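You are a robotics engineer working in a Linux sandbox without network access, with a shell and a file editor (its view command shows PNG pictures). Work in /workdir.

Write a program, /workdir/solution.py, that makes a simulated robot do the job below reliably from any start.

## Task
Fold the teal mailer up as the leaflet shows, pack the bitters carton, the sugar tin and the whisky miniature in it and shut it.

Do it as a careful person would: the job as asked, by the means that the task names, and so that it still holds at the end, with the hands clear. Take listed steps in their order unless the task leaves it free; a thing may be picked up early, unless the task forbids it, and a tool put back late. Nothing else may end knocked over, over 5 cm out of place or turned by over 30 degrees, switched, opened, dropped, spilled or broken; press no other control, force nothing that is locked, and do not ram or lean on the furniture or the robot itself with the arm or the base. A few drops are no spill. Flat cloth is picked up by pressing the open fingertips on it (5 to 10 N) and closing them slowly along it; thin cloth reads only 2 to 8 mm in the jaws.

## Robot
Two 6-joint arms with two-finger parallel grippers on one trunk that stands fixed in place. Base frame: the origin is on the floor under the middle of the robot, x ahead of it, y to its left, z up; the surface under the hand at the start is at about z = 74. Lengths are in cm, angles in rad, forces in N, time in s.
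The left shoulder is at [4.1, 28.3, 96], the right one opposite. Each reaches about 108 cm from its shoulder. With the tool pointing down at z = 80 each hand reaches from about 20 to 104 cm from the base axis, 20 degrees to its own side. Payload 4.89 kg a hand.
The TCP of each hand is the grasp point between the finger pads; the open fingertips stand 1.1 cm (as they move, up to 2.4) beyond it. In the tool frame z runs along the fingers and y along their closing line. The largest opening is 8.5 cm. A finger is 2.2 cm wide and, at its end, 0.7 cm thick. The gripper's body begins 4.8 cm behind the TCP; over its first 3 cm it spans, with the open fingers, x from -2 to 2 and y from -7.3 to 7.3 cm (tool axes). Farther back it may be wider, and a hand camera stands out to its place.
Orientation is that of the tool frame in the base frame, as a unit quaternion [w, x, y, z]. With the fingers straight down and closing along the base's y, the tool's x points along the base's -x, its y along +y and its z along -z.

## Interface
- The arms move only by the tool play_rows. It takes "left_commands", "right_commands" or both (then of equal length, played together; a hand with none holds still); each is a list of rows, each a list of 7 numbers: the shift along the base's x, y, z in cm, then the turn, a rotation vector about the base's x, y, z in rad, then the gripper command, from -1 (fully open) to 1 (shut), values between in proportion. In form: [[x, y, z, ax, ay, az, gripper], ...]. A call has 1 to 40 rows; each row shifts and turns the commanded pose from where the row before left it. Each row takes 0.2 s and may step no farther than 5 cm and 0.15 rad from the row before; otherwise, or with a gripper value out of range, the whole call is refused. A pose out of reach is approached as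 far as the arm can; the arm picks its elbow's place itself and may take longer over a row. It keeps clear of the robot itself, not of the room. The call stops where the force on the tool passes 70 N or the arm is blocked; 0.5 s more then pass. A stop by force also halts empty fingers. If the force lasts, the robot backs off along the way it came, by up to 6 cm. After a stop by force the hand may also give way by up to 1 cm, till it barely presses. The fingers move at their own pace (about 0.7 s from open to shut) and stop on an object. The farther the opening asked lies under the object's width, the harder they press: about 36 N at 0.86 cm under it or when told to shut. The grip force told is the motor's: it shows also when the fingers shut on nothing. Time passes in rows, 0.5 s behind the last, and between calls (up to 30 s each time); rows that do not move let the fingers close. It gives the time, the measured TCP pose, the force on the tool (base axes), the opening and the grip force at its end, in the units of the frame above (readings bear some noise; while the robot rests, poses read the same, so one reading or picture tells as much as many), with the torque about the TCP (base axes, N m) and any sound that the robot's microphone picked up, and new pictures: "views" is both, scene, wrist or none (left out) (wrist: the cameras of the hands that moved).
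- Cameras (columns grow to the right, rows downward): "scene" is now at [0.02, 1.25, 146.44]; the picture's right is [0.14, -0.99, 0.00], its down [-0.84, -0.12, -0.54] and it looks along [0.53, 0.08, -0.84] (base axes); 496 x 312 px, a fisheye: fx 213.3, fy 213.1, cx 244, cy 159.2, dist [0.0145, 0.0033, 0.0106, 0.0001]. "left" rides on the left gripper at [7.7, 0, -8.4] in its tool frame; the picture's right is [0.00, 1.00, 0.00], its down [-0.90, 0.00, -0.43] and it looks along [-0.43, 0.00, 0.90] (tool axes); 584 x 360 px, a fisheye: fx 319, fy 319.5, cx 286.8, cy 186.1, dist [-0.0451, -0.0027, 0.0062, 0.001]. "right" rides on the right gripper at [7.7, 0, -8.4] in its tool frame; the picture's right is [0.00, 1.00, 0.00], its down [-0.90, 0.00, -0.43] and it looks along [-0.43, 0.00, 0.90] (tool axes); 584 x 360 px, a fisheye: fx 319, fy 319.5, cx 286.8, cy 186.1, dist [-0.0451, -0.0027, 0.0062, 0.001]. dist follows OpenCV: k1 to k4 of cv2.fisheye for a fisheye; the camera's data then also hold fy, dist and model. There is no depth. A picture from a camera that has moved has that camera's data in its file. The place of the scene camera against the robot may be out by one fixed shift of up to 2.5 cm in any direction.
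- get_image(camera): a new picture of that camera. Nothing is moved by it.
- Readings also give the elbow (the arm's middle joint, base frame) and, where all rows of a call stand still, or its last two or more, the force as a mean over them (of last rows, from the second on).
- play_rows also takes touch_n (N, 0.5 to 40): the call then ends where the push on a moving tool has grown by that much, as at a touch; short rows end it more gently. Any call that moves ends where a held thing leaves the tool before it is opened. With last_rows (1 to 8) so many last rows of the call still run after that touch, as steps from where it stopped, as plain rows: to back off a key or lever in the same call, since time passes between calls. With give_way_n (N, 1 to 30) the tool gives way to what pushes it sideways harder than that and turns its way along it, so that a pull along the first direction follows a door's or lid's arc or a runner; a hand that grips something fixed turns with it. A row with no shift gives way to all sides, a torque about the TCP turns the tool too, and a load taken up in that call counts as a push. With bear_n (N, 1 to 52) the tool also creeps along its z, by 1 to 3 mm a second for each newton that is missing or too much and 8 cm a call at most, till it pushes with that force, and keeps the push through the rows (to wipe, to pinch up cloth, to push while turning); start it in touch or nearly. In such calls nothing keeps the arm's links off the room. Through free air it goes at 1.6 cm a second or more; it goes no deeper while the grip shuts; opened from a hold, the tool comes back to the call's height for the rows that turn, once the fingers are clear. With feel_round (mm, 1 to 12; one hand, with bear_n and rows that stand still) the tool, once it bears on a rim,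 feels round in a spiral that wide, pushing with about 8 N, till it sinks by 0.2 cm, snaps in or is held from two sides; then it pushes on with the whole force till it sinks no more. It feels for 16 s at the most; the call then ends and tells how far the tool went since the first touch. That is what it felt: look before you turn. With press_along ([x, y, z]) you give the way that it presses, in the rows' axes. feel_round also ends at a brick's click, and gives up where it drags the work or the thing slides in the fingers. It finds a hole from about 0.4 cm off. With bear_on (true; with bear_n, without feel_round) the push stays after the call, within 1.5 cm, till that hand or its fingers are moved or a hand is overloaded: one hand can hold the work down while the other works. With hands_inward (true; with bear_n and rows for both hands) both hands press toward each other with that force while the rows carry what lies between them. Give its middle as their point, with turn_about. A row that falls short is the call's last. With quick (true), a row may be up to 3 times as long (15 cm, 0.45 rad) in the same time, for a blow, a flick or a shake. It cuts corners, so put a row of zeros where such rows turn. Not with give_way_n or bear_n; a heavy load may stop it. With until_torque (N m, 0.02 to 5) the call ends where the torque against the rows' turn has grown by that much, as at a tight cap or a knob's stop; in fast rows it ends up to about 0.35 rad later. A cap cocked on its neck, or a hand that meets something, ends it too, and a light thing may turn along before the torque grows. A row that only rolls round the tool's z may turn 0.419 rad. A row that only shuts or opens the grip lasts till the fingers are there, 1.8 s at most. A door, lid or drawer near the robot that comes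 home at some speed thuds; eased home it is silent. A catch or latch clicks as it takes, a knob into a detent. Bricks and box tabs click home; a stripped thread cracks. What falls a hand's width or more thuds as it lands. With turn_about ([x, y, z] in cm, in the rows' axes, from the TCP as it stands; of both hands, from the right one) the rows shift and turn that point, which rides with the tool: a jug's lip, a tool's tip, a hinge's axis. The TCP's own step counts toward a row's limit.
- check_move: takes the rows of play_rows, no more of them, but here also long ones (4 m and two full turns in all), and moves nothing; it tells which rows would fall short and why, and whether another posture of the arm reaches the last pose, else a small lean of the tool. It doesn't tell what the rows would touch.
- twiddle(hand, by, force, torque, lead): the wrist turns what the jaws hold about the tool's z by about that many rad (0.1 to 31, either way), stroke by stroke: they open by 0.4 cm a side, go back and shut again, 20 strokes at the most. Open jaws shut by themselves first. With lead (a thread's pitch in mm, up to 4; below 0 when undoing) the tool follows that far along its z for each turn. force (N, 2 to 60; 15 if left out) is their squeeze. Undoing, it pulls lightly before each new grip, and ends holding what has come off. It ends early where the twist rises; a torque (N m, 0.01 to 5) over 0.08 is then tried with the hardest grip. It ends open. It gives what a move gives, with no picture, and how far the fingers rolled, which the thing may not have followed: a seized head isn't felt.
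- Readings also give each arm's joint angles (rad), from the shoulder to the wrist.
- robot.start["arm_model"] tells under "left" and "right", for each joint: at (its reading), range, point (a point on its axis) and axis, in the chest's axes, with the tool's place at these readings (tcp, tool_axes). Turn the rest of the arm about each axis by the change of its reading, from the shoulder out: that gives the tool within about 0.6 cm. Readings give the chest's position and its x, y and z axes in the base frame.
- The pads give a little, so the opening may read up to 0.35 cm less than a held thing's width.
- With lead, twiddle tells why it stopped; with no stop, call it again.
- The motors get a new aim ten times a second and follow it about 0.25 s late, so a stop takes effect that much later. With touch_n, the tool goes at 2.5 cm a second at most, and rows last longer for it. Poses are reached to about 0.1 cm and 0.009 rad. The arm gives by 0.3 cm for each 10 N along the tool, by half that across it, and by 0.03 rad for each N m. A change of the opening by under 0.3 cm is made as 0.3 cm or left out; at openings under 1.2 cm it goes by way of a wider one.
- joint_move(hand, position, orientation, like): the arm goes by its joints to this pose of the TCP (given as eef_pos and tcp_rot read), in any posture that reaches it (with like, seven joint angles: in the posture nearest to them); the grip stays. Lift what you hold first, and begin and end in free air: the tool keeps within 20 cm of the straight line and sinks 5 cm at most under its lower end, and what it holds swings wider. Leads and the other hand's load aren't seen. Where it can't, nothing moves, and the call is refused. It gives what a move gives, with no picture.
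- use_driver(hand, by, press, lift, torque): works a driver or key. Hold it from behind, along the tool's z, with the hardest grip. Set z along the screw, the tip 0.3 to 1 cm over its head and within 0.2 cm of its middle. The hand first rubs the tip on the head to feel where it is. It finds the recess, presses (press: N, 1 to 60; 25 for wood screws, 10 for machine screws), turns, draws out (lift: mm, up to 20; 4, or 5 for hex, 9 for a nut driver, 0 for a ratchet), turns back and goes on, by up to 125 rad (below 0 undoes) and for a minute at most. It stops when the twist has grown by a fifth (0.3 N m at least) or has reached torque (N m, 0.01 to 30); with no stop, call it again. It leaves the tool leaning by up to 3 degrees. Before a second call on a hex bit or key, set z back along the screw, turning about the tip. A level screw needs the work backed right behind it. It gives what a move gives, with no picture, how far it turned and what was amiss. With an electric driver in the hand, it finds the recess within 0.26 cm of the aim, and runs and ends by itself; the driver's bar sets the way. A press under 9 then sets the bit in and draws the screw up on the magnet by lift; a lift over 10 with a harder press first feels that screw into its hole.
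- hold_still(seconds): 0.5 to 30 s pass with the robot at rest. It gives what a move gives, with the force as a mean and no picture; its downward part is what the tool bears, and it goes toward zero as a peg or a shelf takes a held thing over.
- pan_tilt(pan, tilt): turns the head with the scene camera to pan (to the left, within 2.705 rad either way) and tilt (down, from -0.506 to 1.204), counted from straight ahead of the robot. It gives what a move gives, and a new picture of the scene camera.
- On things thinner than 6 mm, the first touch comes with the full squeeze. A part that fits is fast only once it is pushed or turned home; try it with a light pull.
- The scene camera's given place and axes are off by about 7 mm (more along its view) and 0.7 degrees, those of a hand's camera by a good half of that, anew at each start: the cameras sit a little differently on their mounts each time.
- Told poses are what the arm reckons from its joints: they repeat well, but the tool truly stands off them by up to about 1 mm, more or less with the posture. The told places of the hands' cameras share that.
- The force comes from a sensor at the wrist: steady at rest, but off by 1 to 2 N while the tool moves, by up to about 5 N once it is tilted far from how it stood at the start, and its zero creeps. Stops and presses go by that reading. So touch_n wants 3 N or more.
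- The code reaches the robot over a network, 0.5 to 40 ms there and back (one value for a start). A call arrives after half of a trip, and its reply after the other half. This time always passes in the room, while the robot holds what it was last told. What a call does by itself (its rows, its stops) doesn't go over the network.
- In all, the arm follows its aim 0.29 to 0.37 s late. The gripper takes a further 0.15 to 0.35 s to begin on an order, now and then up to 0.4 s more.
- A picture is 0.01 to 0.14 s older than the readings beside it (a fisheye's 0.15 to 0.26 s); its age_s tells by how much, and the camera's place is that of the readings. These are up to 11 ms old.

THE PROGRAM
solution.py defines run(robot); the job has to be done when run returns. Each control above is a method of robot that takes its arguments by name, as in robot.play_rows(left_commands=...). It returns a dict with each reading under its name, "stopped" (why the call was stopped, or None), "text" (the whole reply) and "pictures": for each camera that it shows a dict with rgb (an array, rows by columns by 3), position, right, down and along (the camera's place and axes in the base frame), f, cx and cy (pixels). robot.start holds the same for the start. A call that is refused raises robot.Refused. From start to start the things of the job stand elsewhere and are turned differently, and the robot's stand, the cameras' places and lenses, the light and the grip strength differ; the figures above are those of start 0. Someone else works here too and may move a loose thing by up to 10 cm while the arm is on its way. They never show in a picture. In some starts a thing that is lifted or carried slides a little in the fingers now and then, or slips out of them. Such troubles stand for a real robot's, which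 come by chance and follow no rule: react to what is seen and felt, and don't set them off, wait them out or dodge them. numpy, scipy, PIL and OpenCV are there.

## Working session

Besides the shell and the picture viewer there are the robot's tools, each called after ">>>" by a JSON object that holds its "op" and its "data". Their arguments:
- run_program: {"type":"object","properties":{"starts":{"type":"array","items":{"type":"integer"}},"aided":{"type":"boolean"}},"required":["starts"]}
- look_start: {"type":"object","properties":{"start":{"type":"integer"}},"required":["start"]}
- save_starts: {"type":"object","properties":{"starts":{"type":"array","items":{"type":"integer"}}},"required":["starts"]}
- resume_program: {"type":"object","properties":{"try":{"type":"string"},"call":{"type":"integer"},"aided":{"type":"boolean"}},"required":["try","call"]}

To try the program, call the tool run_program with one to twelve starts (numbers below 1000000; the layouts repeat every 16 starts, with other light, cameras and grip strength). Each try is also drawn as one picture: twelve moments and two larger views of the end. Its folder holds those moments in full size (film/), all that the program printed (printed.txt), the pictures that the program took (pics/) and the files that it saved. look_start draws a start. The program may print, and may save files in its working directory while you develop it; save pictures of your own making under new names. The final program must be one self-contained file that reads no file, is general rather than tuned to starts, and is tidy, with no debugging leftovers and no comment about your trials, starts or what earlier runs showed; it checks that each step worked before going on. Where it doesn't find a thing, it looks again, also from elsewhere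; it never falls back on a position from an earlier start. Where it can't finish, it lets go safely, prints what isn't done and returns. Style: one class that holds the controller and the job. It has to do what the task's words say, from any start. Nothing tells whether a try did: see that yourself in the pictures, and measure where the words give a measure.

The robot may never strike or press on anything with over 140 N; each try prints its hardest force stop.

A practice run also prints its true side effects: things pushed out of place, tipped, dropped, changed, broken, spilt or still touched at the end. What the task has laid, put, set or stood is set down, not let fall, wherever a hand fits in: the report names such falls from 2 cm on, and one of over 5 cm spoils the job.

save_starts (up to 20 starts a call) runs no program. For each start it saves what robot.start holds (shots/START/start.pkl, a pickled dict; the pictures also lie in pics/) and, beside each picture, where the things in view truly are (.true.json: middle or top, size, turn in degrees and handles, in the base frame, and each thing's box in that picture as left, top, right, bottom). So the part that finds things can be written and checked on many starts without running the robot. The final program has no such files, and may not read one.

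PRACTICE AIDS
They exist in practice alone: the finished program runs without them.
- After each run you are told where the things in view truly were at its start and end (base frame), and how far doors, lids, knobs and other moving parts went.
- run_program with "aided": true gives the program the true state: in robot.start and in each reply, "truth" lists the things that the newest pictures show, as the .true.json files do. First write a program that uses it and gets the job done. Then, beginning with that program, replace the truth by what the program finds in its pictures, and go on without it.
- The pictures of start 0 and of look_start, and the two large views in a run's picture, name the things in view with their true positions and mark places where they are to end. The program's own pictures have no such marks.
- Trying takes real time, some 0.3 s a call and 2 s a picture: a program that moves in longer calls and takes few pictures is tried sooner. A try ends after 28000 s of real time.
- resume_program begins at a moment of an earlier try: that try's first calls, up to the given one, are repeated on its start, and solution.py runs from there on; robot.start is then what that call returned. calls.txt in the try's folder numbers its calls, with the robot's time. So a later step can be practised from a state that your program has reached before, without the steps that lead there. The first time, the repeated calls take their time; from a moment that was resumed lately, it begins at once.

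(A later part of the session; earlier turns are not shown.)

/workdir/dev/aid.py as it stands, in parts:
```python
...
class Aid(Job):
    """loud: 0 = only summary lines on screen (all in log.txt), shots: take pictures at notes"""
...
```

```bash
cd /workdir; sed -n 800,1160p dev/job.py
```

```text
        """Slide the blank to a place, with both hands pressing on it."""
        for _ in range(14):
            miss = goal - self.box
            if abs(miss[0]) < 0.6 and abs(miss[1]) < 3 and abs(wrap(miss[2])) < 1.5:
                return
            start, (end, quarter) = self.box, stroke(self.box, goal, self.edge)
            points = PRESS_POINTS[quarter % 2]
            points = dict(zip(HAND, points[np.argsort(-turned(points, start[2])[:, 1])]))
            roll = wrap(start[2] - SQUARE - 90 * quarter)

            def presser(side, share, z):
                place = start + (share + SLIP[quarter % 2] * (share - 0.5)) * (end - start)
                return np.array([*(place[:2] + turned(points[side], place[2])), z, 0, 0, roll + place[2] - start[2], OPEN])

            self.move({side: [presser(side, 0, TABLE + z) for z in (5, 0.7)] for side in HAND})
            self.move({side: [presser(side, 0, TABLE + 0.2)] for side in HAND}, step=0.3, wait=4, bear_n=20, press_along=[0, 0, -1])
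            self.move({side: [presser(side, share, self.aim[side][2]) for share in np.linspace(0, 1, 7)[1:]] for side in HAND},
                      step=2, bear_n=20, press_along=[0, 0, -1])
            self.move({side: [self.shifted(side, [0, 0, 8])] for side in HAND})
            self.box = end
            if not self.look():
                break
            self.note("slid")
        raise RuntimeError("the blank does not come to its place")

    def fold_back_wall(self):
        self.slide(self.station(8))
        self.raise_back_wall()
        self.crease_back_wall()
        self.folds.update({("back ear", side): -12 for side in HAND}, back=88)
        return self.look() and self.folds["back"] > 82

    def fold_front_wall(self):
        self.slide(self.station(2.8))
        self.raise_front_wall()
        self.folds.update({("front ear", side): -7 for side in HAND}, front=85)
        return self.look("front") and self.folds["front"] > 72

    def raise_back_wall(self):
        """Tip the blank over the table's edge to get a finger under the lid, then swing the lid over."""
        def presser(y, z, lean):
            return self.at([2.5, y, z], (0, -lean), 0, OPEN, (1.1, 0))

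        def fork(point, angle=0):
            opening = np.interp(angle, [20, 80], [OPEN, 3])
            bearing = np.interp(angle, [20, 70], [20, 0])
            lean = -62 * np.array([np.cos(np.radians(bearing)), np.sin(np.radians(bearing))])
            return self.at(point, lean, bearing - 0.85 * angle, opening, (0, opening / 2))

        def behind(angle):
            a = np.radians(angle)
            gap = 0.3 + 0.9 * max(0, np.cos(a))
            return fork([-5.6, 5.66 + 20 * np.cos(a) + gap * np.sin(a), 20 * np.sin(a) - gap * np.cos(a)], angle)

        dip = (11 + self.edge - self.box[0]) * np.tan(np.radians(16))
        self.move({RIGHT: [presser(-11, 8, 30), presser(-11, 1, 30)], LEFT: [fork([-14, 25.5, 10]), fork([-14, 25.5, 2.2])]})
        self.move({RIGHT: [presser(-11, CARD - dip, 30)]}, step=0.3, wait=2)
        self.note("tipped")
        self.move({LEFT: [fork([-5.6, 25.5, 2.2])]}, step=2)
        self.note("under")
        self.move({RIGHT: [presser(-11, 0.8, 30), presser(-9, 2.5, 35), presser(-4, 2.5, 45), presser(-4, 1.2, 45)]}, step=1)
        self.note("resting")
        self.hold_down(RIGHT, 25)
        self.note("held")
        path = [behind(angle) for angle in np.linspace(12, 129, 14)]
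        self.move({LEFT: path}, step=3, wait=15)
        self.note("over")
        self.move({LEFT: path[:5:-1]}, step=4)
        self.move({LEFT: [self.shifted(LEFT, [-13, 0, 0])]})
        self.note("back")

    def behind_back_wall(self, side, angle, radius, x=7.0, off=0.0):
        """The pose in which a fingertip, reaching in from one side, backs the back wall at this angle."""
        cos, sin = np.cos(np.radians(angle)), np.sin(np.radians(angle))
        gap = 0.14 + 1.3 * sin + max(2.2 * cos, -0.8 * cos)
        bearing = np.radians(np.interp(angle, [90, 140], [17, 0]))
        lean = np.interp(angle, [120, 143], [60, 38]) * np.array([side * np.cos(bearing), np.sin(bearing)])
        point = [side * x, 5.66 + off + radius * cos + gap * sin, radius * sin - gap * cos]
        return self.at(point, lean, side * np.degrees(bearing))

    def crease_back_wall(self):
        """Press the back wall down so far that it springs back upright."""
        def weight(z):
            return self.at([18, 0, z], (20, 0), 90, OPEN)

        self.move({RIGHT: [self.shifted(RIGHT, [0, -1, 3]), self.at([12, -6, 8], (15, -25), 30, OPEN), weight(6), weight(1.3)],
                   LEFT: [self.behind_back_wall(LEFT, 58, 5.5, 20, 3.5)]})
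        self.hold_down(RIGHT, 30)
        self.move({LEFT: [self.behind_back_wall(LEFT, 58, 5.5, 7, 3.5), self.behind_back_wall(LEFT, 58, 5.5)]}, step=2.5)
        self.note("behind")
        path = [self.behind_back_wall(LEFT, angle, np.interp(angle, [100, 140], [5.5, 4.9])) for angle in np.linspace(63, 143, 9)]
        self.move({LEFT: path}, step=1.2)
        self.note("143")
        self.move({LEFT: [self.aim[LEFT]]}, wait=39, bear_n=20, press_along=list(self.along([0, -0.4, -0.92])))
        self.note("crept")
        self.move({LEFT: path[:1:-1]}, step=1.2)
        self.move({LEFT: [self.behind_back_wall(LEFT, 75, 6, 20)], RIGHT: [self.shifted(RIGHT, [2, 0, 8])]})
        self.note("back")

    def raise_front_wall(self):
        """Catch the overhanging front wall from below and fold it well past upright."""
        lean = 28

        def pusher(angle, off=0.0):
            a, t = np.radians([angle, lean])
            out = np.array([0, -np.cos(a), np.sin(a)])
            inward = np.array([0, np.sin(t), -np.cos(t)]) if angle < 90 - lean else -out
            point = np.array([-5, -5.66 - off, 0]) + 6.42 * out + 1.5 * inward
            return self.at(point, (0, -lean), 0, 0, (-1.1, 0))

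        def presser(z):
            return self.at([3.5, 2.0, z], (0, -8), 0, OPEN)

        self.move({RIGHT: [self.at([13, -1, 10], (0, -8), 0, OPEN), presser(5), presser(1.2)],
                   LEFT: [self.at([-16, -12, 12], (-10, -10)), self.at([-8, -15, 6], (0, -lean)), pusher(-3, 2)]})
        self.hold_down(RIGHT, 25)
        path = [pusher(angle) for angle in np.linspace(-3, 147, 20)]
        self.move({LEFT: path}, step=0.7, wait=2)
        self.note("over")
        self.call("hold_still", seconds=8)
        self.move({LEFT: path[:7:-1]}, step=2)
        self.move({LEFT: [self.shifted(LEFT, [-3, -2, 6]), self.standby(LEFT)], RIGHT: [presser(10), self.at([10, -2, 16], opening=OPEN)]})
        self.note("back")

    def pinch(self, side, z=3.2, opening=0.0, tilt=0.0):
        """The pose in which a hand holds the front wall, with the mailer rocked up on that hand's edge."""
        x, z = Rot.from_euler("y", tilt, degrees=True).apply([3 - 9.33, 0, z])[[0, 2]]
        return self.at([side * (9.33 + x), -5.66, z], (side * (12 + tilt), 0), 90 * side, opening)

    def take_front_wall(self, side):
        """Hold the mailer by its front wall, and bring it to where it stands firmly on the table."""
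        self.move({side: [self.pinch(side, 12, 4.5), self.pinch(side, 8, 4.5)], -side: [self.standby(-side)]})
        self.move({side: [self.pinch(side, opening=opening) for opening in (4.5, 3.5, 2.5, 1.7, 1.2, 0)]}, step=2, wait=5)
        self.note("pinched")
        if not 0.1 < self.opening(side) < 0.7:
            raise RuntimeError("the front wall is not in the fingers")
        goal = self.station(max(7.5, 55 - self.edge))
        if np.any(np.abs(goal - self.box) > [1.5, 4, 4]):
            self.box = goal
            self.move({side: [self.pinch(side)]}, step=1.5, turn=3)
        self.move({side: [self.pinch(side, 2.9)]})
        self.holder = side

    def leave_front_wall(self, side):
        self.holder = None
        self.move({side: [self.pinch(side)]})
        self.grip(side, 3)
        self.move({side: [self.pinch(side, 14, 3)]})

    def swing_in(self, side, hinge, facing, leans, radius, start, peak):
        """Poses that lead a fingertip round an upright hinge, so that it folds the flap on it far inward."""
        path = []
        for angle in np.linspace(start, peak, 14):
            a = np.radians(angle)
            out = np.array([side * np.cos(a), facing * np.sin(a), 0])
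            behind = np.array([side * np.sin(a), -facing * np.cos(a), 0])
            gap = 0.14 + 0.9 * abs(behind[0]) + 1.1 * abs(behind[1])
            lean = [np.interp(angle, [0, 45, 95, 150], leans[axis]) for axis in (0, 1)]
            path.append(self.at(hinge + radius * out + gap * behind, (side * lean[0], lean[1])))
        return path

    def fold_ears(self, side):
        """Fold both ears of one side so far in that they spring back square."""
        self.take_front_wall(-side)
        for facing, y, forward in ((-1, 6.2, [0, -15, -15, -15]), (1, -5.66, [-5, -5, 0, 0])):
            hinge = np.array([side * 8.98, y, 3.0])
            path = self.swing_in(side, hinge, facing, ([52, 48, 30, 20], forward), 4.1, -32, 154)
            start = path[0].copy()
            start[:3] += self.along([side * 5, 0, 2])
            self.move({side: [self.at([side * 20, 0, 7], (side * 45, 0)), start, path[0]]})
            self.move({side: path}, step=1.2)
            self.note("ear over")
            self.call("hold_still", seconds=6)
            self.move({side: path[:5:-1]}, step=2)
        self.move({side: [self.shifted(side, [side * 7, 0, 3])]})
        self.leave_front_wall(-side)
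        self.folds.update({("front ear", side): 87, ("back ear", side): 85})
        return self.look()

    def fold_side_wall(self, side):
        self.take_front_wall(-side)
        if self.folds["outer", side] < 75:
            if self.folds["back"] < 87:
                self.seat_back_wall(side)
            self.raise_side_flap(side)
            self.roll_side_wall(side)
        else:
            self.move({side: [self.at([side * 9, 0, 12], opening=4)]})
        locked = self.lock_side_wall(side)
        self.move({side: [self.standby(side)]})
        self.leave_front_wall(-side)
        self.folds.update({(name, side): 90 for name in ("outer", "top", "inner", "front ear", "back ear")}, front=90, back=89)
        return self.look(("outer", side)) and self.folds["outer", side] > 80 and locked

    def seat_back_wall(self, side):
        """Push the back wall upright from behind: its ears must lie low for the side wall to go over them."""
        path = [self.behind_back_wall(side, angle, 6.5, x, off) for angle, x, off in ((65, 20, 2), (65, 7, 2), (80, 7, 0), (97, 7, 0))]
        self.move({side: path[:2]})
        self.move({side: path[2:]}, step=0.8, wait=3)
        self.note("seat")
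        self.move({side: path[1::-1]})
        self.note("seated")

    def under_side_flap(self, side, angle, opening=0.0):
        """The pose in which the back of a finger bears the side flap's end at this angle."""
        a = np.radians(angle)
        lean = np.clip(80 - angle, 0, 55)
        end = np.array([9.33 + 13.3 * np.cos(a) + 0.14 * np.sin(a), 0.14 + 13.3 * np.sin(a) - 0.14 * np.cos(a)])
        x, z = end + spin(-lean).apply([1.4, -2.0, 0])[:2]
        return self.at([side * x, 0, z], (side * lean, 0), 0, opening, (0, side * opening / 2))

    def raise_side_flap(self, side):
        """Rock the mailer with the holding hand to get a finger under the side flap, then lift that upright."""
        under = self.under_side_flap(side, 22)
        outside = under.copy()
        outside[:3] += self.along([side * 6, 0, 1])
        self.move({side: [self.at([side * 28, 0, 12], (side * 45, 0)), outside], -side: [self.pinch(-side, tilt=tilt) for tilt in (6, 13)]})
        self.note("rocked")
        self.move({side: [under]}, step=2)
        self.move({-side: [self.pinch(-side, tilt=6), self.pinch(-side), self.pinch(-side, 2.5)]}, step=0.5, turn=3)
        self.note("borne")
        self.move({side: [self.under_side_flap(side, angle) for angle in np.linspace(30, 88, 7)]}, step=2)
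        self.note("raised")

    def roll_side_wall(self, side):
        """Roll the side flap over the ears, between the open fingers."""
        def over(angle):
            a = np.radians(angle)
            hinge = np.array([9.33 - 0.67 * np.sin(a / 2), 6.64 + 0.67 * np.cos(a / 2)])
            radius = 5.3 if angle < 90 else np.interp(angle, [100, 150], [4.5, 5.4])
            x, z = hinge + spin(angle).apply([0.14, radius, 0])[:2] + [np.interp(angle, [0, 35, 89, 100], [1.35, 0.8, 0.8, 0]), 0]
            opening = max(np.interp(angle, [95, 115], [6, 0]), 10.2 - x)
            return self.at([side * x, 0, z], (0, 0), 0, opening, (0, side * opening / 2))

        self.move({side: [self.under_side_flap(side, 88, opening) for opening in (1.5, 3, 4.5, 6)]}, wait=2)
        self.move({side: [over(angle) for angle in (*range(10, 90, 10), 89)]}, step=0.7)
        self.move({side: [over(angle) for angle in range(100, 160, 10)]}, step=0.4)
        self.note("over")

    def lock_side_wall(self, side):
        """Push the wall's foot out over the slots, stroke it down and press it home; tells whether both tabs clicked."""
        def astride(x, y, z):
            opening = max(1.6, 10.5 - x)
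            return self.at([side * x, y, z], (-side * 6, 0), 0, opening, (0, side * opening / 2))

        def top(z):
            return self.at([side * 9, 0, z])

        for y in (0, -2.8, 1.0):
            self.move({side: [astride(6.5, y, self.local(self.aim[side])[2]), astride(6.5, y, 1.7)]}, step=2)
            self.move({side: [astride(x, y, z) for x, z in ((7.3, 1.7), (8.0, 1.9), (8.9, 2.3))]}, step=0.15, wait=2)
            self.note("out")
            self.move({side: [astride(8.9, y, 2.3)] * 4 + [astride(8.9, y, 0.8)]}, step=0.2, wait=2,
                      bear_n=14, press_along=list(self.along([side, 0, 0])))
            self.note("foot")
            self.move({side: [astride(7.5, y, 1.2), astride(7.5, 0, 8.5), top(8.5)]}, step=2)
            self.grip(side, 0)
            self.move({side: [top(z) for z in (7.1, 6.7, 6.3, 5.9, 5.5)]}, step=1, wait=4)
            self.note("pressed")
            self.move({side: [top(9.5)]}, wait=2)
            if self.clicks[side] >= 2:
                return True
        return False

    # ------------------------------------------------------------------- the lid
    def fold_wing(self, side):
        self.take_front_wall(-side)
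        path = self.swing_in(side, np.array([side * 8.2, 5.9, 11.3]), -1, ([52, 48, 30, 20], [0, -15, -20, -25]), 3.8, -16, 160)
        start = path[0].copy()
        start[:3] += self.along([side * 6, 0, 1])
        self.move({side: [self.at([side * 22, 2, 15], (side * 45, 0)), start, path[0]]})
        self.move({side: path}, step=1.2)
        self.note("wing over")
        self.call("hold_still", seconds=6)
        self.move({side: path[:5:-1]}, step=2)
        self.move({side: [self.shifted(side, [side * 7, -2, 3]), self.standby(side)]})
        self.leave_front_wall(-side)
        self.folds["wing", side] = 87
        return self.look(("wing", side)) and self.folds["wing", side] > 70

    def close(self):
        self.hold_wall(LEFT)
        self.crease_tuck_flap()
        self.shut_lid()
        self.move({LEFT: [self.shifted(LEFT, [-2, 0, 6])]})
        self.folds.update(lid=90, flap=90)
        return self.look("lid") and self.folds["lid"] > 84

    def hold_wall(self, side):
        def presser(z):
            return self.at([side * 9.75, 0, z], (side * 25, 0), 90 * side, OPEN)

        self.move({side: [presser(14), presser(7.5)]})
        self.hold_down(side, 25)

    def crease_tuck_flap(self):
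        def pinch(angle, opening, depth=1.3):
            a = np.radians(angle)
            hinge = np.interp(angle, [0, 30], [6.0, 6.8])
            return self.at([0, hinge - depth * np.sin(a), 17.55 + depth * np.cos(a)], (0, -angle), 90, opening)

        self.move({RIGHT: [self.at([12, 0, 28], (0, 0), 45, 5), pinch(0, 5, 9), pinch(0, 5)]})
        self.move({RIGHT: [pinch(0, 3), pinch(0, 1.5)]}, step=0.1)
        self.grip(RIGHT, 0)
        self.note("flap pinched")
        self.move({RIGHT: [pinch(angle, 0) for angle in range(10, 80, 10)]}, turn=5, wait=10)
        self.note("flap over")
        self.move({RIGHT: [pinch(angle, 0) for angle in (55, 40)]})
        self.grip(RIGHT, 3)
        self.move({RIGHT: [pinch(40, 3, 8)]})
        self.note("flap free")

    def shut_lid(self):
        """Take lid and tuck flap between the fingertips, swing them down, and let the flap go inside the front wall."""
        def on_lid(lid, along, out=0.14):
            return np.array([5.8, 6.61]) + spin(lid).apply([out, along, 0])[:2]

        def on_flap(lid, flap, along):
            return on_lid(lid, 10.97, 0) + spin(lid + flap).apply([0.14, along, 0])[:2]

        def over(flap):
            along, lead = (5.3, 0.8) if flap < 90 else (4.5, 0)
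            y, z = on_flap(-1, flap, along) + [lead, 0]
            opening = max(np.interp(flap, [95, 115], [6, 0]), 6.25 - y)
            return self.at([0, y, z], (0, 0), 90, opening, (0, opening / 2))

        def swing(lid):
            flap, along, lean = (np.interp(lid, [0, 70], ends) for ends in ([125, 116], [4.5, 2.8], [0, 32]))
            front = on_flap(lid, flap, along)
            opening = (on_lid(lid, 0) - front) @ spin(lid).apply([1, 0, 0])[:2] / np.cos(np.radians(lid - lean))
            return self.at([0, *front], (0, -lean), 90, opening, (0, opening / 2))

        def press(lid, opening):
            return self.at([0, *on_lid(lid, 7.7)], (0, 0), 90, opening, (0, -opening / 2))

        self.move({RIGHT: [self.at([0, 3, 27], (0, -10), 90, 6), self.at([0, 7.5, 25], (0, 0), 90, 6), over(25)]})
        self.move({RIGHT: [over(flap) for flap in (35, 45, 55, 65, 75, 82, 89)]}, step=0.7)
        self.note("flap 89")
        self.move({RIGHT: [over(flap) for flap in (100, 110, 118, 125)]}, step=0.4, wait=3)
        self.note("flap 125")
        for angles in ((10, 20, 30), (40, 50), (56, 62), (66, 70)):
            self.move({RIGHT: [swing(lid) for lid in angles]}, step=0.7, wait=2)
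            self.note(f"lid {angles[-1]}")
        self.move({RIGHT: [press(71, opening) for opening in (4, 5, 6, 7)]}, turn=5, wait=2)
        self.note("let go")
        self.move({RIGHT: [press(lid, 7) for lid in (78, 85, 92)]}, step=0.3, wait=2)
        self.note("shut")
        self.call("hold_still", seconds=8)
        self.move({RIGHT: [self.shifted(RIGHT, [0, 0, 8])]}, step=1)
        self.note("free")


def run(robot):
    Job(robot).work()
```

```bash
cd /workdir; nproc; cat > solution.py <<'E'
import sys; sys.path.insert(0,'/workdir/dev')
from aid import *
def run(robot):
    j=Aid(robot); j.loud=False; j.tries=2; j.run(0,14)
E
cat tmp/lg.sh
```

```text
2
#!/bin/bash
# lg.sh run from to
awk -v a=$2 -v b=$3 '{n=substr($1,2,length($1)-2)+0; if(n>=a&&n<=b)print}' /workdir/runs/$1/log.txt | sed -E 's/ [LR]Fe=(8[4-9]|90)//g; s/ true-/ t/; s/ [LR](O|T|I|Be)=(8[7-9]|9[0-3])//g; s/; the commanded.*//' | cut -c1-200
```

>>> {"op": "run_program", "data": {"starts": [8,12,0,1,3,5], "aided": true}}

```text
start 8: the program ran to its end; ended at 437 s after 220 calls; force stops 0; side effects: none; picture: runs/048_start8/film.png
truly, at the start (base frame, cm): teal mailer middle [66.1, 3.9, 74.1], turned -154.0 degrees; bitters carton middle [70.5, -39.7, 74.9], turned 91.0 degrees; teal mailer inside top [66.2, 3.5, 74.3], turned -154.0 degrees; sugar tin middle [65.2, -26.5, 74.9], turned 100.0 degrees; whisky miniature middle [55.8, 30.3, 75.0], turned -166.0 degrees; teal mailer front wall middle [62.2, 11.9, 74.1], turned to 0.0 degrees (shut 90.0, open 0.0); teal mailer left front ear middle [72.6, 16.8, 74.1], turned to -0.0 degrees (shut 90.0, open 0.0); teal mailer tuck flap middle [77.4, -19.5, 74.1], turned to -0.0 degrees (shut 90.0, open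 0.0); teal mailer right front ear middle [51.9, 6.8, 74.1], turned to -0.0 degrees (shut 90.0, open 0.0); teal mailer right lid wing middle [64.2, -16.6, 74.1], turned to 0.0 degrees (shut 90.0, open 0.0); teal mailer left outer wall middle [77.4, 9.4, 74.1], turned to -0.0 degrees (shut 90.0, open 0.0); teal mailer lid middle [73.7, -12.0, 74.1], turned to -0.0 degrees (shut 90.0, open 0.0); teal mailer right outer wall middle [54.7, -1.6, 74.1], turned to -0.0 degrees (shut 90.0, open 0.0); teal mailer left wall top middle [80.6, 10.9, 74.1], turned to 0.0 degrees (shut 90.0, open 0.0); teal mailer right wall top middle [51.5, -3.1, 74.1], turned to 0.0 degrees (shut 90.0, open 0.0); leaflet middle [97.6, -14.1, 87.3], turned -107.0 degrees
truly, at the end (base frame, cm): teal mailer middle [55.1, 1.0, 74.1], turned -91.0 degrees; bitters carton middle [70.5, -39.7, 74.9], turned 91.0 degrees; teal mailer inside top [55.5, 1.0, 74.3], turned -91.0 degrees; sugar tin middle [54.5, -29.9, 74.9], turned 99.0 degrees; whisky miniature middle [55.6, 37.0, 75.0], turned -180.0 degrees; teal mailer left lid wing middle [61.0, 11.5, 86.2], turned to 1.0 degrees (shut 90.0, open 0.0); teal mailer tuck flap middle [61.0, 0.9, 94.5], turned to 0.5 degrees (shut 90.0, open 0.0); teal mailer left wall top middle [55.2, 10.0, 80.6], turned to 93.2 degrees (shut 90.0, open 0.0); teal mailer lid middle [60.9, 0.9, 86.1], turned to -0.2 degrees (shut 90.0, open 0.0); teal mailer left outer wall middle [55.2, 10.4, 77.4], turned to 89.6 degrees (shut 90.0, open 0.0); teal mailer right lid wing middle [60.7, -9.7, 86.2], turned to 0.6 degrees (shut 90.0, open 0.0); teal mailer left inner wall middle [55.2, 9.6, 77.4], turned to 86.2 degrees (shut 90.0, open 0.0); teal mailer left back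 ear middle [58.4, 10.0, 77.3], turned to 89.5 degrees (shut 90.0, open 0.0); teal mailer right wall top middle [54.9, -8.0, 80.6], turned to 91.1 degrees (shut 90.0, open 0.0); teal mailer front wall middle [49.4, 1.1, 77.4], turned to 89.8 degrees (shut 90.0, open 0.0); teal mailer right outer wall middle [54.9, -8.4, 77.4], turned to 89.6 degrees (shut 90.0, open 0.0)
truly, parts that move: teal mailer front wall turns from 90 (shut) to 0 (open) degrees: 0 at the start, -3.6 to 143.5 on the way, 89.8 at the end; teal mailer left front ear turns from 90 (shut) to 0 (open) degrees: -0 at the start, -19.4 to 152.7 on the way, 89.5 at the end; teal mailer tuck flap turns from 90 (shut) to 0 (open) degrees: -0 at the start, -0 to 0.6 on the way, 0.5 at the end; teal mailer right front ear turns from 90 (shut) to 0 (open) degrees: -0 at the start, -19.4 to 151.9 on the way, 89.5 at the end; teal mailer right lid wing turns from 90 (shut) to 0 (open) degrees: 0 at the start, 0 to 0.7 on the way, 0.6 at the end; teal mailer left outer wall turns from 90 (shut) to 0 (open) degrees: -0 at the start, -0 to 90.3 on the way, 89.6 at the end; teal mailer lid turns from 90 (shut) to 0 (open) degrees: -0 at the start, -0.2 to 8.3 on the way, -0.2 at the end; teal mailer right outer wall turns from 90 (shut) to 0 (open) degrees: -0 at the start, -0 to 90.4 on the way, 89.6 at the end
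[16] survey 0.94 edge 43.0 [ 66.03 3.91 -154.17] true-[ 0.1 -0. 0.2]
Letting go: stopped in row 8 (right hand): the held thing left the tool; the commanded pose is now the measured one
[217] == pack('sugar tin',) False t=430 real 37
[220] == pack('sugar tin',) False t=437 real 9

start 12: the program ran to its end; ended at 653 s after 331 calls; force stops 0; side effects: none; picture: runs/048_start12/film.png
truly, at the start (base frame, cm): teal mailer middle [62.6, 1.9, 74.1], turned -9.0 degrees; bitters carton middle [80.4, -14.1, 74.9], turned 38.0 degrees; teal mailer inside top [62.6, 2.3, 74.3], turned -9.0 degrees; sugar tin middle [51.0, -18.5, 74.9], turned -56.0 degrees; whisky miniature middle [53.6, 35.9, 75.0], turned 160.0 degrees; teal mailer left lid wing middle [55.0, 21.1, 74.1], turned to 0.0 degrees (shut 90.0, open 0.0); teal mailer left back ear middle [52.7, 12.5, 74.1], turned to 0.0 degrees (shut 90.0, open 0.0); teal mailer lid middle [65.5, 19.3, 74.1], turned to -0.0 degrees (shut 90.0, open 0.0); teal mailer back wall middle [64.0, 10.7, 74.1], turned to -0.0 degrees (shut 90.0, open 0.0); teal mailer right front ear middle [72.5, -8.6, 74.1], turned to -0.0 degrees (shut 90.0, open 0.0); teal mailer front wall middle [61.1, -6.8, 74.1], turned to 0.0 degrees (shut 90.0, open 0.0); teal mailer left outer wall middle [50.1, 4.0, 74.1], turned to -0.0 degrees (shut 90.0, open 0.0); teal mailer left wall top middle [46.6, 4.6, 74.1], turned to -0.0 degrees (shut 90.0, open 0.0); teal mailer tuck flap middle [66.8, 27.6, 74.1], turned to -0.0 degrees (shut 90.0, open 0.0); teal mailer left inner wall middle [43.1, 5.2, 74.1], turned to -0.0 degrees (shut 90.0, open 0.0); teal mailer left front ear middle [49.8, -4.8, 74.1], turned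 to -0.0 degrees (shut 90.0, open 0.0)
truly, at the end (base frame, cm): teal mailer right wall top middle [54.8, -9.3, 80.6], turned to 92.2 degrees (shut 90.0, open 0.0); teal mailer left wall top middle [55.0, 8.7, 80.6], turned to 93.0 degrees (shut 90.0, open 0.0); teal mailer right lid wing middle [54.9, -8.5, 78.1], turned to 89.0 degrees (shut 90.0, open 0.0); teal mailer left lid wing middle [55.0, 7.9, 78.1], turned to 89.0 degrees (shut 90.0, open 0.0); teal mailer right outer wall middle [54.8, -9.7, 77.4], turned to 89.6 degrees (shut 90.0, open 0.0); teal mailer left outer wall middle [55.0, 9.0, 77.4], turned to 89.6 degrees (shut 90.0, open 0.0); teal mailer right inner wall middle [54.8, -8.9, 77.4], turned to 87.2 degrees (shut 90.0, open 0.0); teal mailer left inner wall middle [55.0, 8.3, 77.4], turned to 86.4 degrees (shut 90.0, open 0.0); teal mailer lid middle [54.9, -0.3, 80.5], turned to 90.0 degrees (shut 90.0, open 0.0); teal mailer tuck flap middle [49.5, -0.3, 77.5], turned to 89.7 degrees (shut 90.0, open 0.0); teal mailer front wall middle [49.2, -0.3, 77.4], turned to 89.2 degrees (shut 90.0, open 0.0); teal mailer back wall middle [60.5, -0.4, 77.4], turned to 91.1 degrees (shut 90.0, open 0.0)
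truly, parts that move: teal mailer left lid wing turns from 90 (shut) to 0 (open) degrees: 0 at the start, 0 to 150.2 on the way, 89 at the end; teal mailer left back ear turns from 90 (shut) to 0 (open) degrees: 0 at the start, -32.3 to 145.8 on the way, 89.5 at the end; teal mailer lid turns from 90 (shut) to 0 (open) degrees: -0 at the start, -2.8 to 90 on the way, 90 at the end; teal mailer back wall turns from 90 (shut) to 0 (open) degrees: -0 at the start, -0.5 to 149.7 on the way, 91.1 at the end; teal mailer right front ear turns from 90 (shut) to 0 (open) degrees: -0 at the start, -18.2 to 153.5 on the way, 89.5 at the end; teal mailer front wall turns from 90 (shut) to 0 (open) degrees: 0 at the start, -3.5 to 143 on the way, 89.2 at the end; teal mailer left outer wall turns from 90 (shut) to 0 (open) degrees: -0 at the start, -0 to 90.2 on the way, 89.6 at the end; teal mailer left wall top turns from 90 (shut) to 0 (open) degrees: -0 at the start, -0.3 to 98.7 on the way, 93 at the end
[16] survey 0.94 edge 43.0 [62.5 2. -9.44] true-[ 0.1 -0.1 0.4]
[331] END whi@[-0.5 0.5 1.3] bit@[-6.2 0.3 1.2] sug@[ 4.9 -2.4 1.2]

start 0: the program ran to its end; ended at 604 s after 308 calls; force stops 0; side effects: none; picture: runs/048_start0/film.png
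truly, at the start (base frame, cm): teal mailer middle [60.6, 5.2, 74.1], turned -81.0 degrees; bitters carton middle [70.7, -33.0, 74.9], turned -9.0 degrees; teal mailer inside top [61.0, 5.3, 74.3], turned -81.0 degrees; sugar tin middle [56.6, -27.0, 74.9], turned -95.0 degrees; whisky miniature middle [75.1, 43.9, 75.0], turned 24.0 degrees; teal mailer left inner wall middle [57.7, 24.7, 74.1], turned to 0.0 degrees (shut 90.0, open 0.0); teal mailer left wall top middle [58.2, 21.2, 74.1], turned to 0.0 degrees (shut 90.0, open 0.0); teal mailer left front ear middle [50.2, 15.3, 74.1], turned to -0.0 degrees (shut 90.0, open 0.0); teal mailer left outer wall middle [58.8, 17.7, 74.1], turned to -0.0 degrees (shut 90.0, open 0.0); teal mailer left back ear middle [67.6, 17.9, 74.1], turned to 0.0 degrees (shut 90.0, open 0.0); teal mailer front wall middle [51.9, 3.9, 74.1], turned to 0.0 degrees (shut 90.0, open 0.0); teal mailer right inner wall middle [63.6, -14.3, 74.1], turned to 0.0 degrees (shut 90.0, open 0.0); teal mailer right front ear middle [53.7, -7.5, 74.1], turned to -0.0 degrees (shut 90.0, open 0.0); teal mailer right wall top middle [63.0, -10.8, 74.1], turned to 0.0 degrees (shut 90.0, open 0.0); teal mailer back wall middle [69.4, 6.5, 74.1], turned to -0.0 degrees (shut 90.0, open 0.0); teal mailer right outer wall middle [62.5, -7.2, 74.1], turned to -0.0 degrees (shut 90.0, open 0.0)
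truly, at the end (base frame, cm): teal mailer right wall top middle [56.3, -8.9, 80.6], turned to 92.2 degrees (shut 90.0, open 0.0); teal mailer left wall top middle [55.8, 9.2, 80.6], turned to 93.2 degrees (shut 90.0, open 0.0); teal mailer right lid wing middle [56.3, -8.1, 78.1], turned to 89.1 degrees (shut 90.0, open 0.0); teal mailer left lid wing middle [55.9, 8.4, 78.1], turned to 89.2 degrees (shut 90.0, open 0.0); teal mailer right outer wall middle [56.3, -9.2, 77.4], turned to 89.6 degrees (shut 90.0, open 0.0); teal mailer left outer wall middle [55.8, 9.5, 77.4], turned to 89.6 degrees (shut 90.0, open 0.0); teal mailer right inner wall middle [56.3, -8.5, 77.4], turned to 87.1 degrees (shut 90.0, open 0.0); teal mailer left inner wall middle [55.8, 8.8, 77.4], turned to 86.2 degrees (shut 90.0, open 0.0); teal mailer lid middle [56.1, 0.2, 80.5], turned to 90.9 degrees (shut 90.0, open 0.0); teal mailer front wall middle [50.3, 0.0, 77.4], turned to 89.2 degrees (shut 90.0, open 0.0); teal mailer back wall middle [61.6, 0.3, 77.4], turned to 91.1 degrees (shut 90.0, open 0.0)
truly, parts that move: teal mailer left inner wall turns from 90 (shut) to 0 (open) degrees: 0 at the start, 0 to 107.7 on the way, 86.2 at the end; teal mailer left wall top turns from 90 (shut) to 0 (open) degrees: 0 at the start, -0.5 to 99.1 on the way, 93.2 at the end; teal mailer left front ear turns from 90 (shut) to 0 (open) degrees: -0 at the start, -17.5 to 151.7 on the way, 89.5 at the end; teal mailer left outer wall turns from 90 (shut) to 0 (open) degrees: -0 at the start, -0 to 90.4 on the way, 89.6 at the end; teal mailer left back ear turns from 90 (shut) to 0 (open) degrees: 0 at the start, -32 to 146.8 on the way, 89.5 at the end; teal mailer front wall turns from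 90 (shut) to 0 (open) degrees: 0 at the start, -3.5 to 142.8 on the way, 89.2 at the end; teal mailer right inner wall turns from 90 (shut) to 0 (open) degrees: 0 at the start, 0 to 108.7 on the way, 87.1 at the end; teal mailer right front ear turns from 90 (shut) to 0 (open) degrees: -0 at the start, -17.5 to 152.9 on the way, 89.5 at the end
[16] survey 0.92 edge 48.2 [ 60.61 5.23 -81.26] true-[-0. -0. 0.3]
[308] END whi@[-0.4 0.4 1.3] bit@[-6.1 0.5 1.2] sug@[ 4.8 -2.2 1.2]

start 1: the program ran to its end; ended at 619 s after 308 calls; force stops 0; side effects: none; picture: runs/048_start1/film.png
truly, at the start (base frame, cm): teal mailer middle [74.2, -13.7, 74.1], turned -63.0 degrees; bitters carton middle [75.3, -45.9, 74.9], turned -174.0 degrees; teal mailer inside top [74.5, -13.5, 74.3], turned -63.0 degrees; sugar tin middle [64.2, -47.2, 74.9], turned 134.0 degrees; whisky miniature middle [84.8, 33.4, 75.0], turned -11.0 degrees; teal mailer left inner wall middle [65.3, 4.0, 74.1], turned to 0.0 degrees (shut 90.0, open 0.0); teal mailer left wall top middle [66.9, 0.8, 74.1], turned to 0.0 degrees (shut 90.0, open 0.0); teal mailer left outer wall middle [68.5, -2.4, 74.1], turned to -0.0 degrees (shut 90.0, open 0.0); teal mailer left front ear middle [61.2, -7.3, 74.1], turned to -0.0 degrees (shut 90.0, open 0.0); teal mailer left back ear middle [76.8, 0.6, 74.1], turned to 0.0 degrees (shut 90.0, open 0.0); teal mailer right front ear middle [71.5, -27.9, 74.1], turned to -0.0 degrees (shut 90.0, open 0.0); teal mailer left lid wing middle [85.2, 3.8, 74.1], turned to 0.0 degrees (shut 90.0, open 0.0); teal mailer front wall middle [66.3, -17.6, 74.1], turned to 0.0 degrees (shut 90.0, open 0.0); teal mailer right inner wall middle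 [83.1, -31.3, 74.1], turned to 0.0 degrees (shut 90.0, open 0.0); teal mailer back wall middle [82.2, -9.6, 74.1], turned to -0.0 degrees (shut 90.0, open 0.0); teal mailer right wall top middle [81.5, -28.1, 74.1], turned to 0.0 degrees (shut 90.0, open 0.0)
truly, at the end (base frame, cm): teal mailer right wall top middle [66.0, -9.3, 80.6], turned to 91.8 degrees (shut 90.0, open 0.0); teal mailer left wall top middle [65.7, 8.7, 80.6], turned to 92.6 degrees (shut 90.0, open 0.0); teal mailer right lid wing middle [66.0, -8.5, 78.1], turned to 89.7 degrees (shut 90.0, open 0.0); teal mailer left lid wing middle [65.7, 8.0, 78.1], turned to 89.2 degrees (shut 90.0, open 0.0); teal mailer left outer wall middle [65.7, 9.1, 77.4], turned to 89.6 degrees (shut 90.0, open 0.0); teal mailer right outer wall middle [66.0, -9.6, 77.4], turned to 89.6 degrees (shut 90.0, open 0.0); teal mailer right inner wall middle [66.0, -8.9, 77.4], turned to 87.6 degrees (shut 90.0, open 0.0); teal mailer left inner wall middle [65.7, 8.4, 77.4], turned to 86.8 degrees (shut 90.0, open 0.0); teal mailer lid middle [65.9, -0.3, 80.5], turned to 90.1 degrees (shut 90.0, open 0.0); teal mailer front wall middle [60.1, -0.4, 77.4], turned to 89.2 degrees (shut 90.0, open 0.0); teal mailer back wall middle [71.4, -0.2, 77.4], turned to 91.2 degrees (shut 90.0, open 0.0)
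truly, parts that move: teal mailer left inner wall turns from 90 (shut) to 0 (open) degrees: 0 at the start, -0.1 to 108.4 on the way, 86.8 at the end; teal mailer left wall top turns from 90 (shut) to 0 (open) degrees: 0 at the start, -0.2 to 99.4 on the way, 92.6 at the end; teal mailer left outer wall turns from 90 (shut) to 0 (open) degrees: -0 at the start, -0 to 90.4 on the way, 89.6 at the end; teal mailer left front ear turns from 90 (shut) to 0 (open) degrees: -0 at the start, -18.4 to 153.2 on the way, 89.5 at the end; teal mailer left back ear turns from 90 (shut) to 0 (open) degrees: 0 at the start, -32.3 to 145.1 on the way, 89.5 at the end; teal mailer right front ear turns from 90 (shut) to 0 (open) degrees: -0 at the start, -18.4 to 151.2 on the way, 89.5 at the end; teal mailer left lid wing turns from 90 (shut) to 0 (open) degrees: 0 at the start, 0 to 152.4 on the way, 89.2 at the end; teal mailer front wall turns from 90 (shut) to 0 (open) degrees: 0 at the start, -3.5 to 143.1 on the way, 89.2 at the end
[16] survey 0.91 edge 58.2 [ 74.2 -13.44 -62.98] true-[-0. -0.3 -0. ]
[308] END whi@[-0.3 0.4 1.3] bit@[-5.9 0.2 1.2] sug@[ 5.2 -2. 1.2]

start 3: the program ran to its end; ended at 638 s after 323 calls; force stops 0; side effects: none; picture: runs/048_start3/film.png
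truly, at the start (base frame, cm): teal mailer middle [71.9, 10.0, 74.1], turned -29.0 degrees; bitters carton middle [83.6, -23.5, 74.9], turned -143.0 degrees; teal mailer inside top [72.1, 10.3, 74.3], turned -29.0 degrees; sugar tin middle [52.9, -0.5, 74.9], turned -138.0 degrees; whisky miniature middle [56.4, 43.0, 75.0], turned -140.0 degrees; teal mailer left inner wall middle [54.7, 19.5, 74.1], turned to 0.0 degrees (shut 90.0, open 0.0); teal mailer left wall top middle [57.8, 17.8, 74.1], turned to 0.0 degrees (shut 90.0, open 0.0); teal mailer left back ear middle [66.1, 23.2, 74.1], turned to 0.0 degrees (shut 90.0, open 0.0); teal mailer left outer wall middle [60.9, 16.0, 74.1], turned to -0.0 degrees (shut 90.0, open 0.0); teal mailer left lid wing middle [71.1, 30.6, 74.1], turned to 0.0 degrees (shut 90.0, open 0.0); teal mailer left front ear middle [57.6, 7.8, 74.1], turned to -0.0 degrees (shut 90.0, open 0.0); teal mailer back wall middle [76.2, 17.8, 74.1], turned to -0.0 degrees (shut 90.0, open 0.0); teal mailer lid middle [80.4, 25.5, 74.1], turned to -0.0 degrees (shut 90.0, open 0.0); teal mailer front wall middle [67.7, 2.2, 74.1], turned to 0.0 degrees (shut 90.0, open 0.0); teal mailer tuck flap middle [84.5, 32.8, 74.1], turned to -0.0 degrees (shut 90.0, open 0.0); teal mailer right front ear middle [77.8, -3.2, 74.1], turned to -0.0 degrees (shut 90.0, open 0.0)
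truly, at the end (base frame, cm): teal mailer right wall top middle [55.2, -8.6, 80.6], turned to 90.8 degrees (shut 90.0, open 0.0); teal mailer left wall top middle [55.2, 9.4, 80.6], turned to 92.7 degrees (shut 90.0, open 0.0); teal mailer right lid wing middle [55.2, -7.8, 78.1], turned to 89.1 degrees (shut 90.0, open 0.0); teal mailer left lid wing middle [55.2, 8.6, 78.1], turned to 89.1 degrees (shut 90.0, open 0.0); teal mailer right outer wall middle [55.2, -8.9, 77.4], turned to 89.6 degrees (shut 90.0, open 0.0); teal mailer left outer wall middle [55.2, 9.8, 77.4], turned to 89.6 degrees (shut 90.0, open 0.0); teal mailer right inner wall middle [55.2, -8.2, 77.4], turned to 88.6 degrees (shut 90.0, open 0.0); teal mailer left inner wall middle [55.2, 9.0, 77.4], turned to 86.7 degrees (shut 90.0, open 0.0); teal mailer lid middle [55.2, 0.4, 80.5], turned to 90.3 degrees (shut 90.0, open 0.0); teal mailer front wall middle [49.5, 0.4, 77.4], turned to 89.2 degrees (shut 90.0, open 0.0); teal mailer back wall middle [60.8, 0.4, 77.4], turned to 91.2 degrees (shut 90.0, open 0.0)
truly, parts that move: teal mailer left inner wall turns from 90 (shut) to 0 (open) degrees: 0 at the start, -0.1 to 108.2 on the way, 86.7 at the end; teal mailer left wall top turns from 90 (shut) to 0 (open) degrees: 0 at the start, -0.4 to 99 on the way, 92.7 at the end; teal mailer left back ear turns from 90 (shut) to 0 (open) degrees: 0 at the start, -32.1 to 147.7 on the way, 89.5 at the end; teal mailer left outer wall turns from 90 (shut) to 0 (open) degrees: -0 at the start, -0 to 90.4 on the way, 89.6 at the end; teal mailer left lid wing turns from 90 (shut) to 0 (open) degrees: 0 at the start, 0 to 152.6 on the way, 89.1 at the end; teal mailer left front ear turns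 from 90 (shut) to 0 (open) degrees: -0 at the start, -20.4 to 151.6 on the way, 89.5 at the end; teal mailer back wall turns from 90 (shut) to 0 (open) degrees: -0 at the start, -0.5 to 149.5 on the way, 91.2 at the end; teal mailer lid turns from 90 (shut) to 0 (open) degrees: -0 at the start, -2.7 to 90.3 on the way, 90.3 at the end
[16] survey 0.89 edge 48.2 [ 71.87 9.93 -28.7 ] true-[ 0. 0.1 -0.3]
[323] END whi@[-0.5 0.4 1.3] bit@[-6.2 0.5 1.2] sug@[ 4.7 -2.1 1.2]

start 5: the program ran to its end; ended at 636 s after 314 calls; force stops 0; side effects: none; picture: runs/048_start5/film.png
truly, at the start (base frame, cm): teal mailer middle [58.0, 0.2, 74.1], turned -103.0 degrees; bitters carton middle [76.8, -24.0, 74.9], turned 90.0 degrees; teal mailer inside top [58.4, 0.1, 74.3], turned -103.0 degrees; sugar tin middle [88.3, -33.0, 74.9], turned -141.0 degrees; whisky miniature middle [78.2, 34.3, 75.0], turned -149.0 degrees; teal mailer left inner wall middle [62.6, 19.4, 74.1], turned to 0.0 degrees (shut 90.0, open 0.0); teal mailer left wall top middle [61.8, 16.0, 74.1], turned to 0.0 degrees (shut 90.0, open 0.0); teal mailer right inner wall middle [53.5, -19.0, 74.1], turned to 0.0 degrees (shut 90.0, open 0.0); teal mailer right back ear middle [63.9, -13.0, 74.1], turned to 0.0 degrees (shut 90.0, open 0.0); teal mailer right lid wing middle [72.8, -14.2, 74.1], turned to 0.0 degrees (shut 90.0, open 0.0); teal mailer left outer wall middle [60.9, 12.5, 74.1], turned to -0.0 degrees (shut 90.0, open 0.0); teal mailer right wall top middle [54.3, -15.5, 74.1], turned to 0.0 degrees (shut 90.0, open 0.0); teal mailer left back ear middle [69.2, 9.4, 74.1], turned to 0.0 degrees (shut 90.0, open 0.0); teal mailer right outer wall middle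 [55.2, -12.1, 74.1], turned to -0.0 degrees (shut 90.0, open 0.0); teal mailer left front ear middle [52.2, 13.4, 74.1], turned to -0.0 degrees (shut 90.0, open 0.0); teal mailer left lid wing middle [77.7, 6.5, 74.1], turned to 0.0 degrees (shut 90.0, open 0.0)
truly, at the end (base frame, cm): teal mailer right wall top middle [55.6, -8.9, 80.6], turned to 91.0 degrees (shut 90.0, open 0.0); teal mailer left wall top middle [55.7, 9.2, 80.6], turned to 92.6 degrees (shut 90.0, open 0.0); teal mailer right lid wing middle [55.6, -8.1, 78.2], turned to 89.0 degrees (shut 90.0, open 0.0); teal mailer left lid wing middle [55.7, 8.4, 78.2], turned to 89.0 degrees (shut 90.0, open 0.0); teal mailer right outer wall middle [55.6, -9.2, 77.4], turned to 89.6 degrees (shut 90.0, open 0.0); teal mailer left outer wall middle [55.7, 9.5, 77.4], turned to 89.6 degrees (shut 90.0, open 0.0); teal mailer right inner wall middle [55.6, -8.5, 77.4], turned to 88.4 degrees (shut 90.0, open 0.0); teal mailer left inner wall middle [55.7, 8.8, 77.4], turned to 86.7 degrees (shut 90.0, open 0.0); teal mailer lid middle [55.7, 0.1, 80.6], turned to 89.4 degrees (shut 90.0, open 0.0); teal mailer tuck flap middle [50.2, 0.2, 77.6], turned to 90.3 degrees (shut 90.0, open 0.0); teal mailer front wall middle [49.9, 0.2, 77.4], turned to 89.2 degrees (shut 90.0, open 0.0); teal mailer back wall middle [61.2, 0.1, 77.4], turned to 91.2 degrees (shut 90.0, open 0.0)
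truly, parts that move: teal mailer left inner wall turns from 90 (shut) to 0 (open) degrees: 0 at the start, 0 to 108.4 on the way, 86.7 at the end; teal mailer left wall top turns from 90 (shut) to 0 (open) degrees: 0 at the start, -0.5 to 99.3 on the way, 92.6 at the end; teal mailer right inner wall turns from 90 (shut) to 0 (open) degrees: 0 at the start, 0 to 109.1 on the way, 88.4 at the end; teal mailer right back ear turns from 90 (shut) to 0 (open) degrees: 0 at the start, -34 to 146 on the way, 89.5 at the end; teal mailer right lid wing turns from 90 (shut) to 0 (open) degrees: 0 at the start, 0 to 150.9 on the way, 89 at the end; teal mailer left outer wall turns from 90 (shut) to 0 (open) degrees: -0 at the start, -0 to 90.4 on the way, 89.6 at the end; teal mailer right wall top turns from 90 (shut) to 0 (open) degrees: 0 at the start, -0.8 to 98.3 on the way, 91 at the end; teal mailer left back ear turns from 90 (shut) to 0 (open) degrees: 0 at the start, -32.7 to 145.3 on the way, 89.5 at the end
[16] survey 0.90 edge 48.0 [ 58.04 0.23 -103.14] true-[-0. -0. 0.1]
[314] END whi@[-0.4 0.3 1.3] bit@[-6.1 0.5 1.2] sug@[ 4.9 -2. 1.2]
```

```bash
cd /workdir; tmp/lg.sh 048_start8 185 222; tail -15 runs/048_start8/calls.txt | cut -c1-250; grep -c "foot" runs/048_*/log.txt
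```

```text
[186] out: l[-9.44 -0.08 2.28]F[ 6. -1. -4.]w1.7 r[ 2.8 -5.52 3.15]F[-8. -1. 13.]w0.3 t[0.1 0.4 0.6] F=90 B=88 LT=71 LI=104
[187] ! heard: click, click
[187] foot: l[-9.98 0.05 1.29]F[12. -1. 7.]w1.9 r[ 2.81 -5.5 3.14]F[-9. 1. 13.]w0.3 t[0.1 0.5 0.6] F=90 LT=80 LI=100
[190] pressed: l[-8.84 0.03 6.67]F[-2. -6. 27.]w0.0 r[ 2.93 -5.5 3.12]F[-2. 2. 13.]w0.3 t[0.1 0.3 0.6] F=90 LT=94 LI=86
[199] seen True 0.69 [ 55.1 0.1 -89.52] | t[ 0. 0. -0.5] F=90 B=89 LI=86
[199] == fold_side_wall(-1,) True t=402 real 143
[201] hover sugar tin [ 55.92 -37.08 0. ] 0.99: r[37.24 3.08 10. ]F[0. 0. 0.]w7.8 t[ 0. 0. -0.5] LI=86
[203] low [ 55.75 -37.08 0. ] 0.97: r[37.29 0.53 3.18]F[-0. 0. 0.]w7.8 t[ 0. 0. -0.5] LI=86
[208] ! stopped in row 8 (right hand): the held thing left the tool
[217] seen True 0.68 [ 55.1 0.07 -89.54] | t[-0. 0. -0.5] F=90 B=89 LI=86
[217] == pack('sugar tin',) False t=430 real 37
[219] inside None 0.22: r[-0.04 0.72 12.82]F[-1. -0. 0.]w8.4 t[-0. 0.9 -1.5] t1 F=90 B=89
[220] == pack('sugar tin',) False t=437 real 9
206 413.4 s play_rows
207 414.4 s play_rows
208 416.4 s play_rows
209 419.2 s play_rows
210 420.0 s play_rows
211 421.7 s play_rows
212 422.9 s play_rows
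213 426.1 s play_rows
214 430.2 s play_rows
215 430.2 s get_image
216 430.2 s get_image
217 430.2 s get_image
218 434.6 s play_rows
219 434.6 s get_image
220 436.6 s play_rows
runs/048_start0/log.txt:2
runs/048_start1/log.txt:2
runs/048_start12/log.txt:2
runs/048_start3/log.txt:2
runs/048_start5/log.txt:2
runs/048_start8/log.txt:2
```

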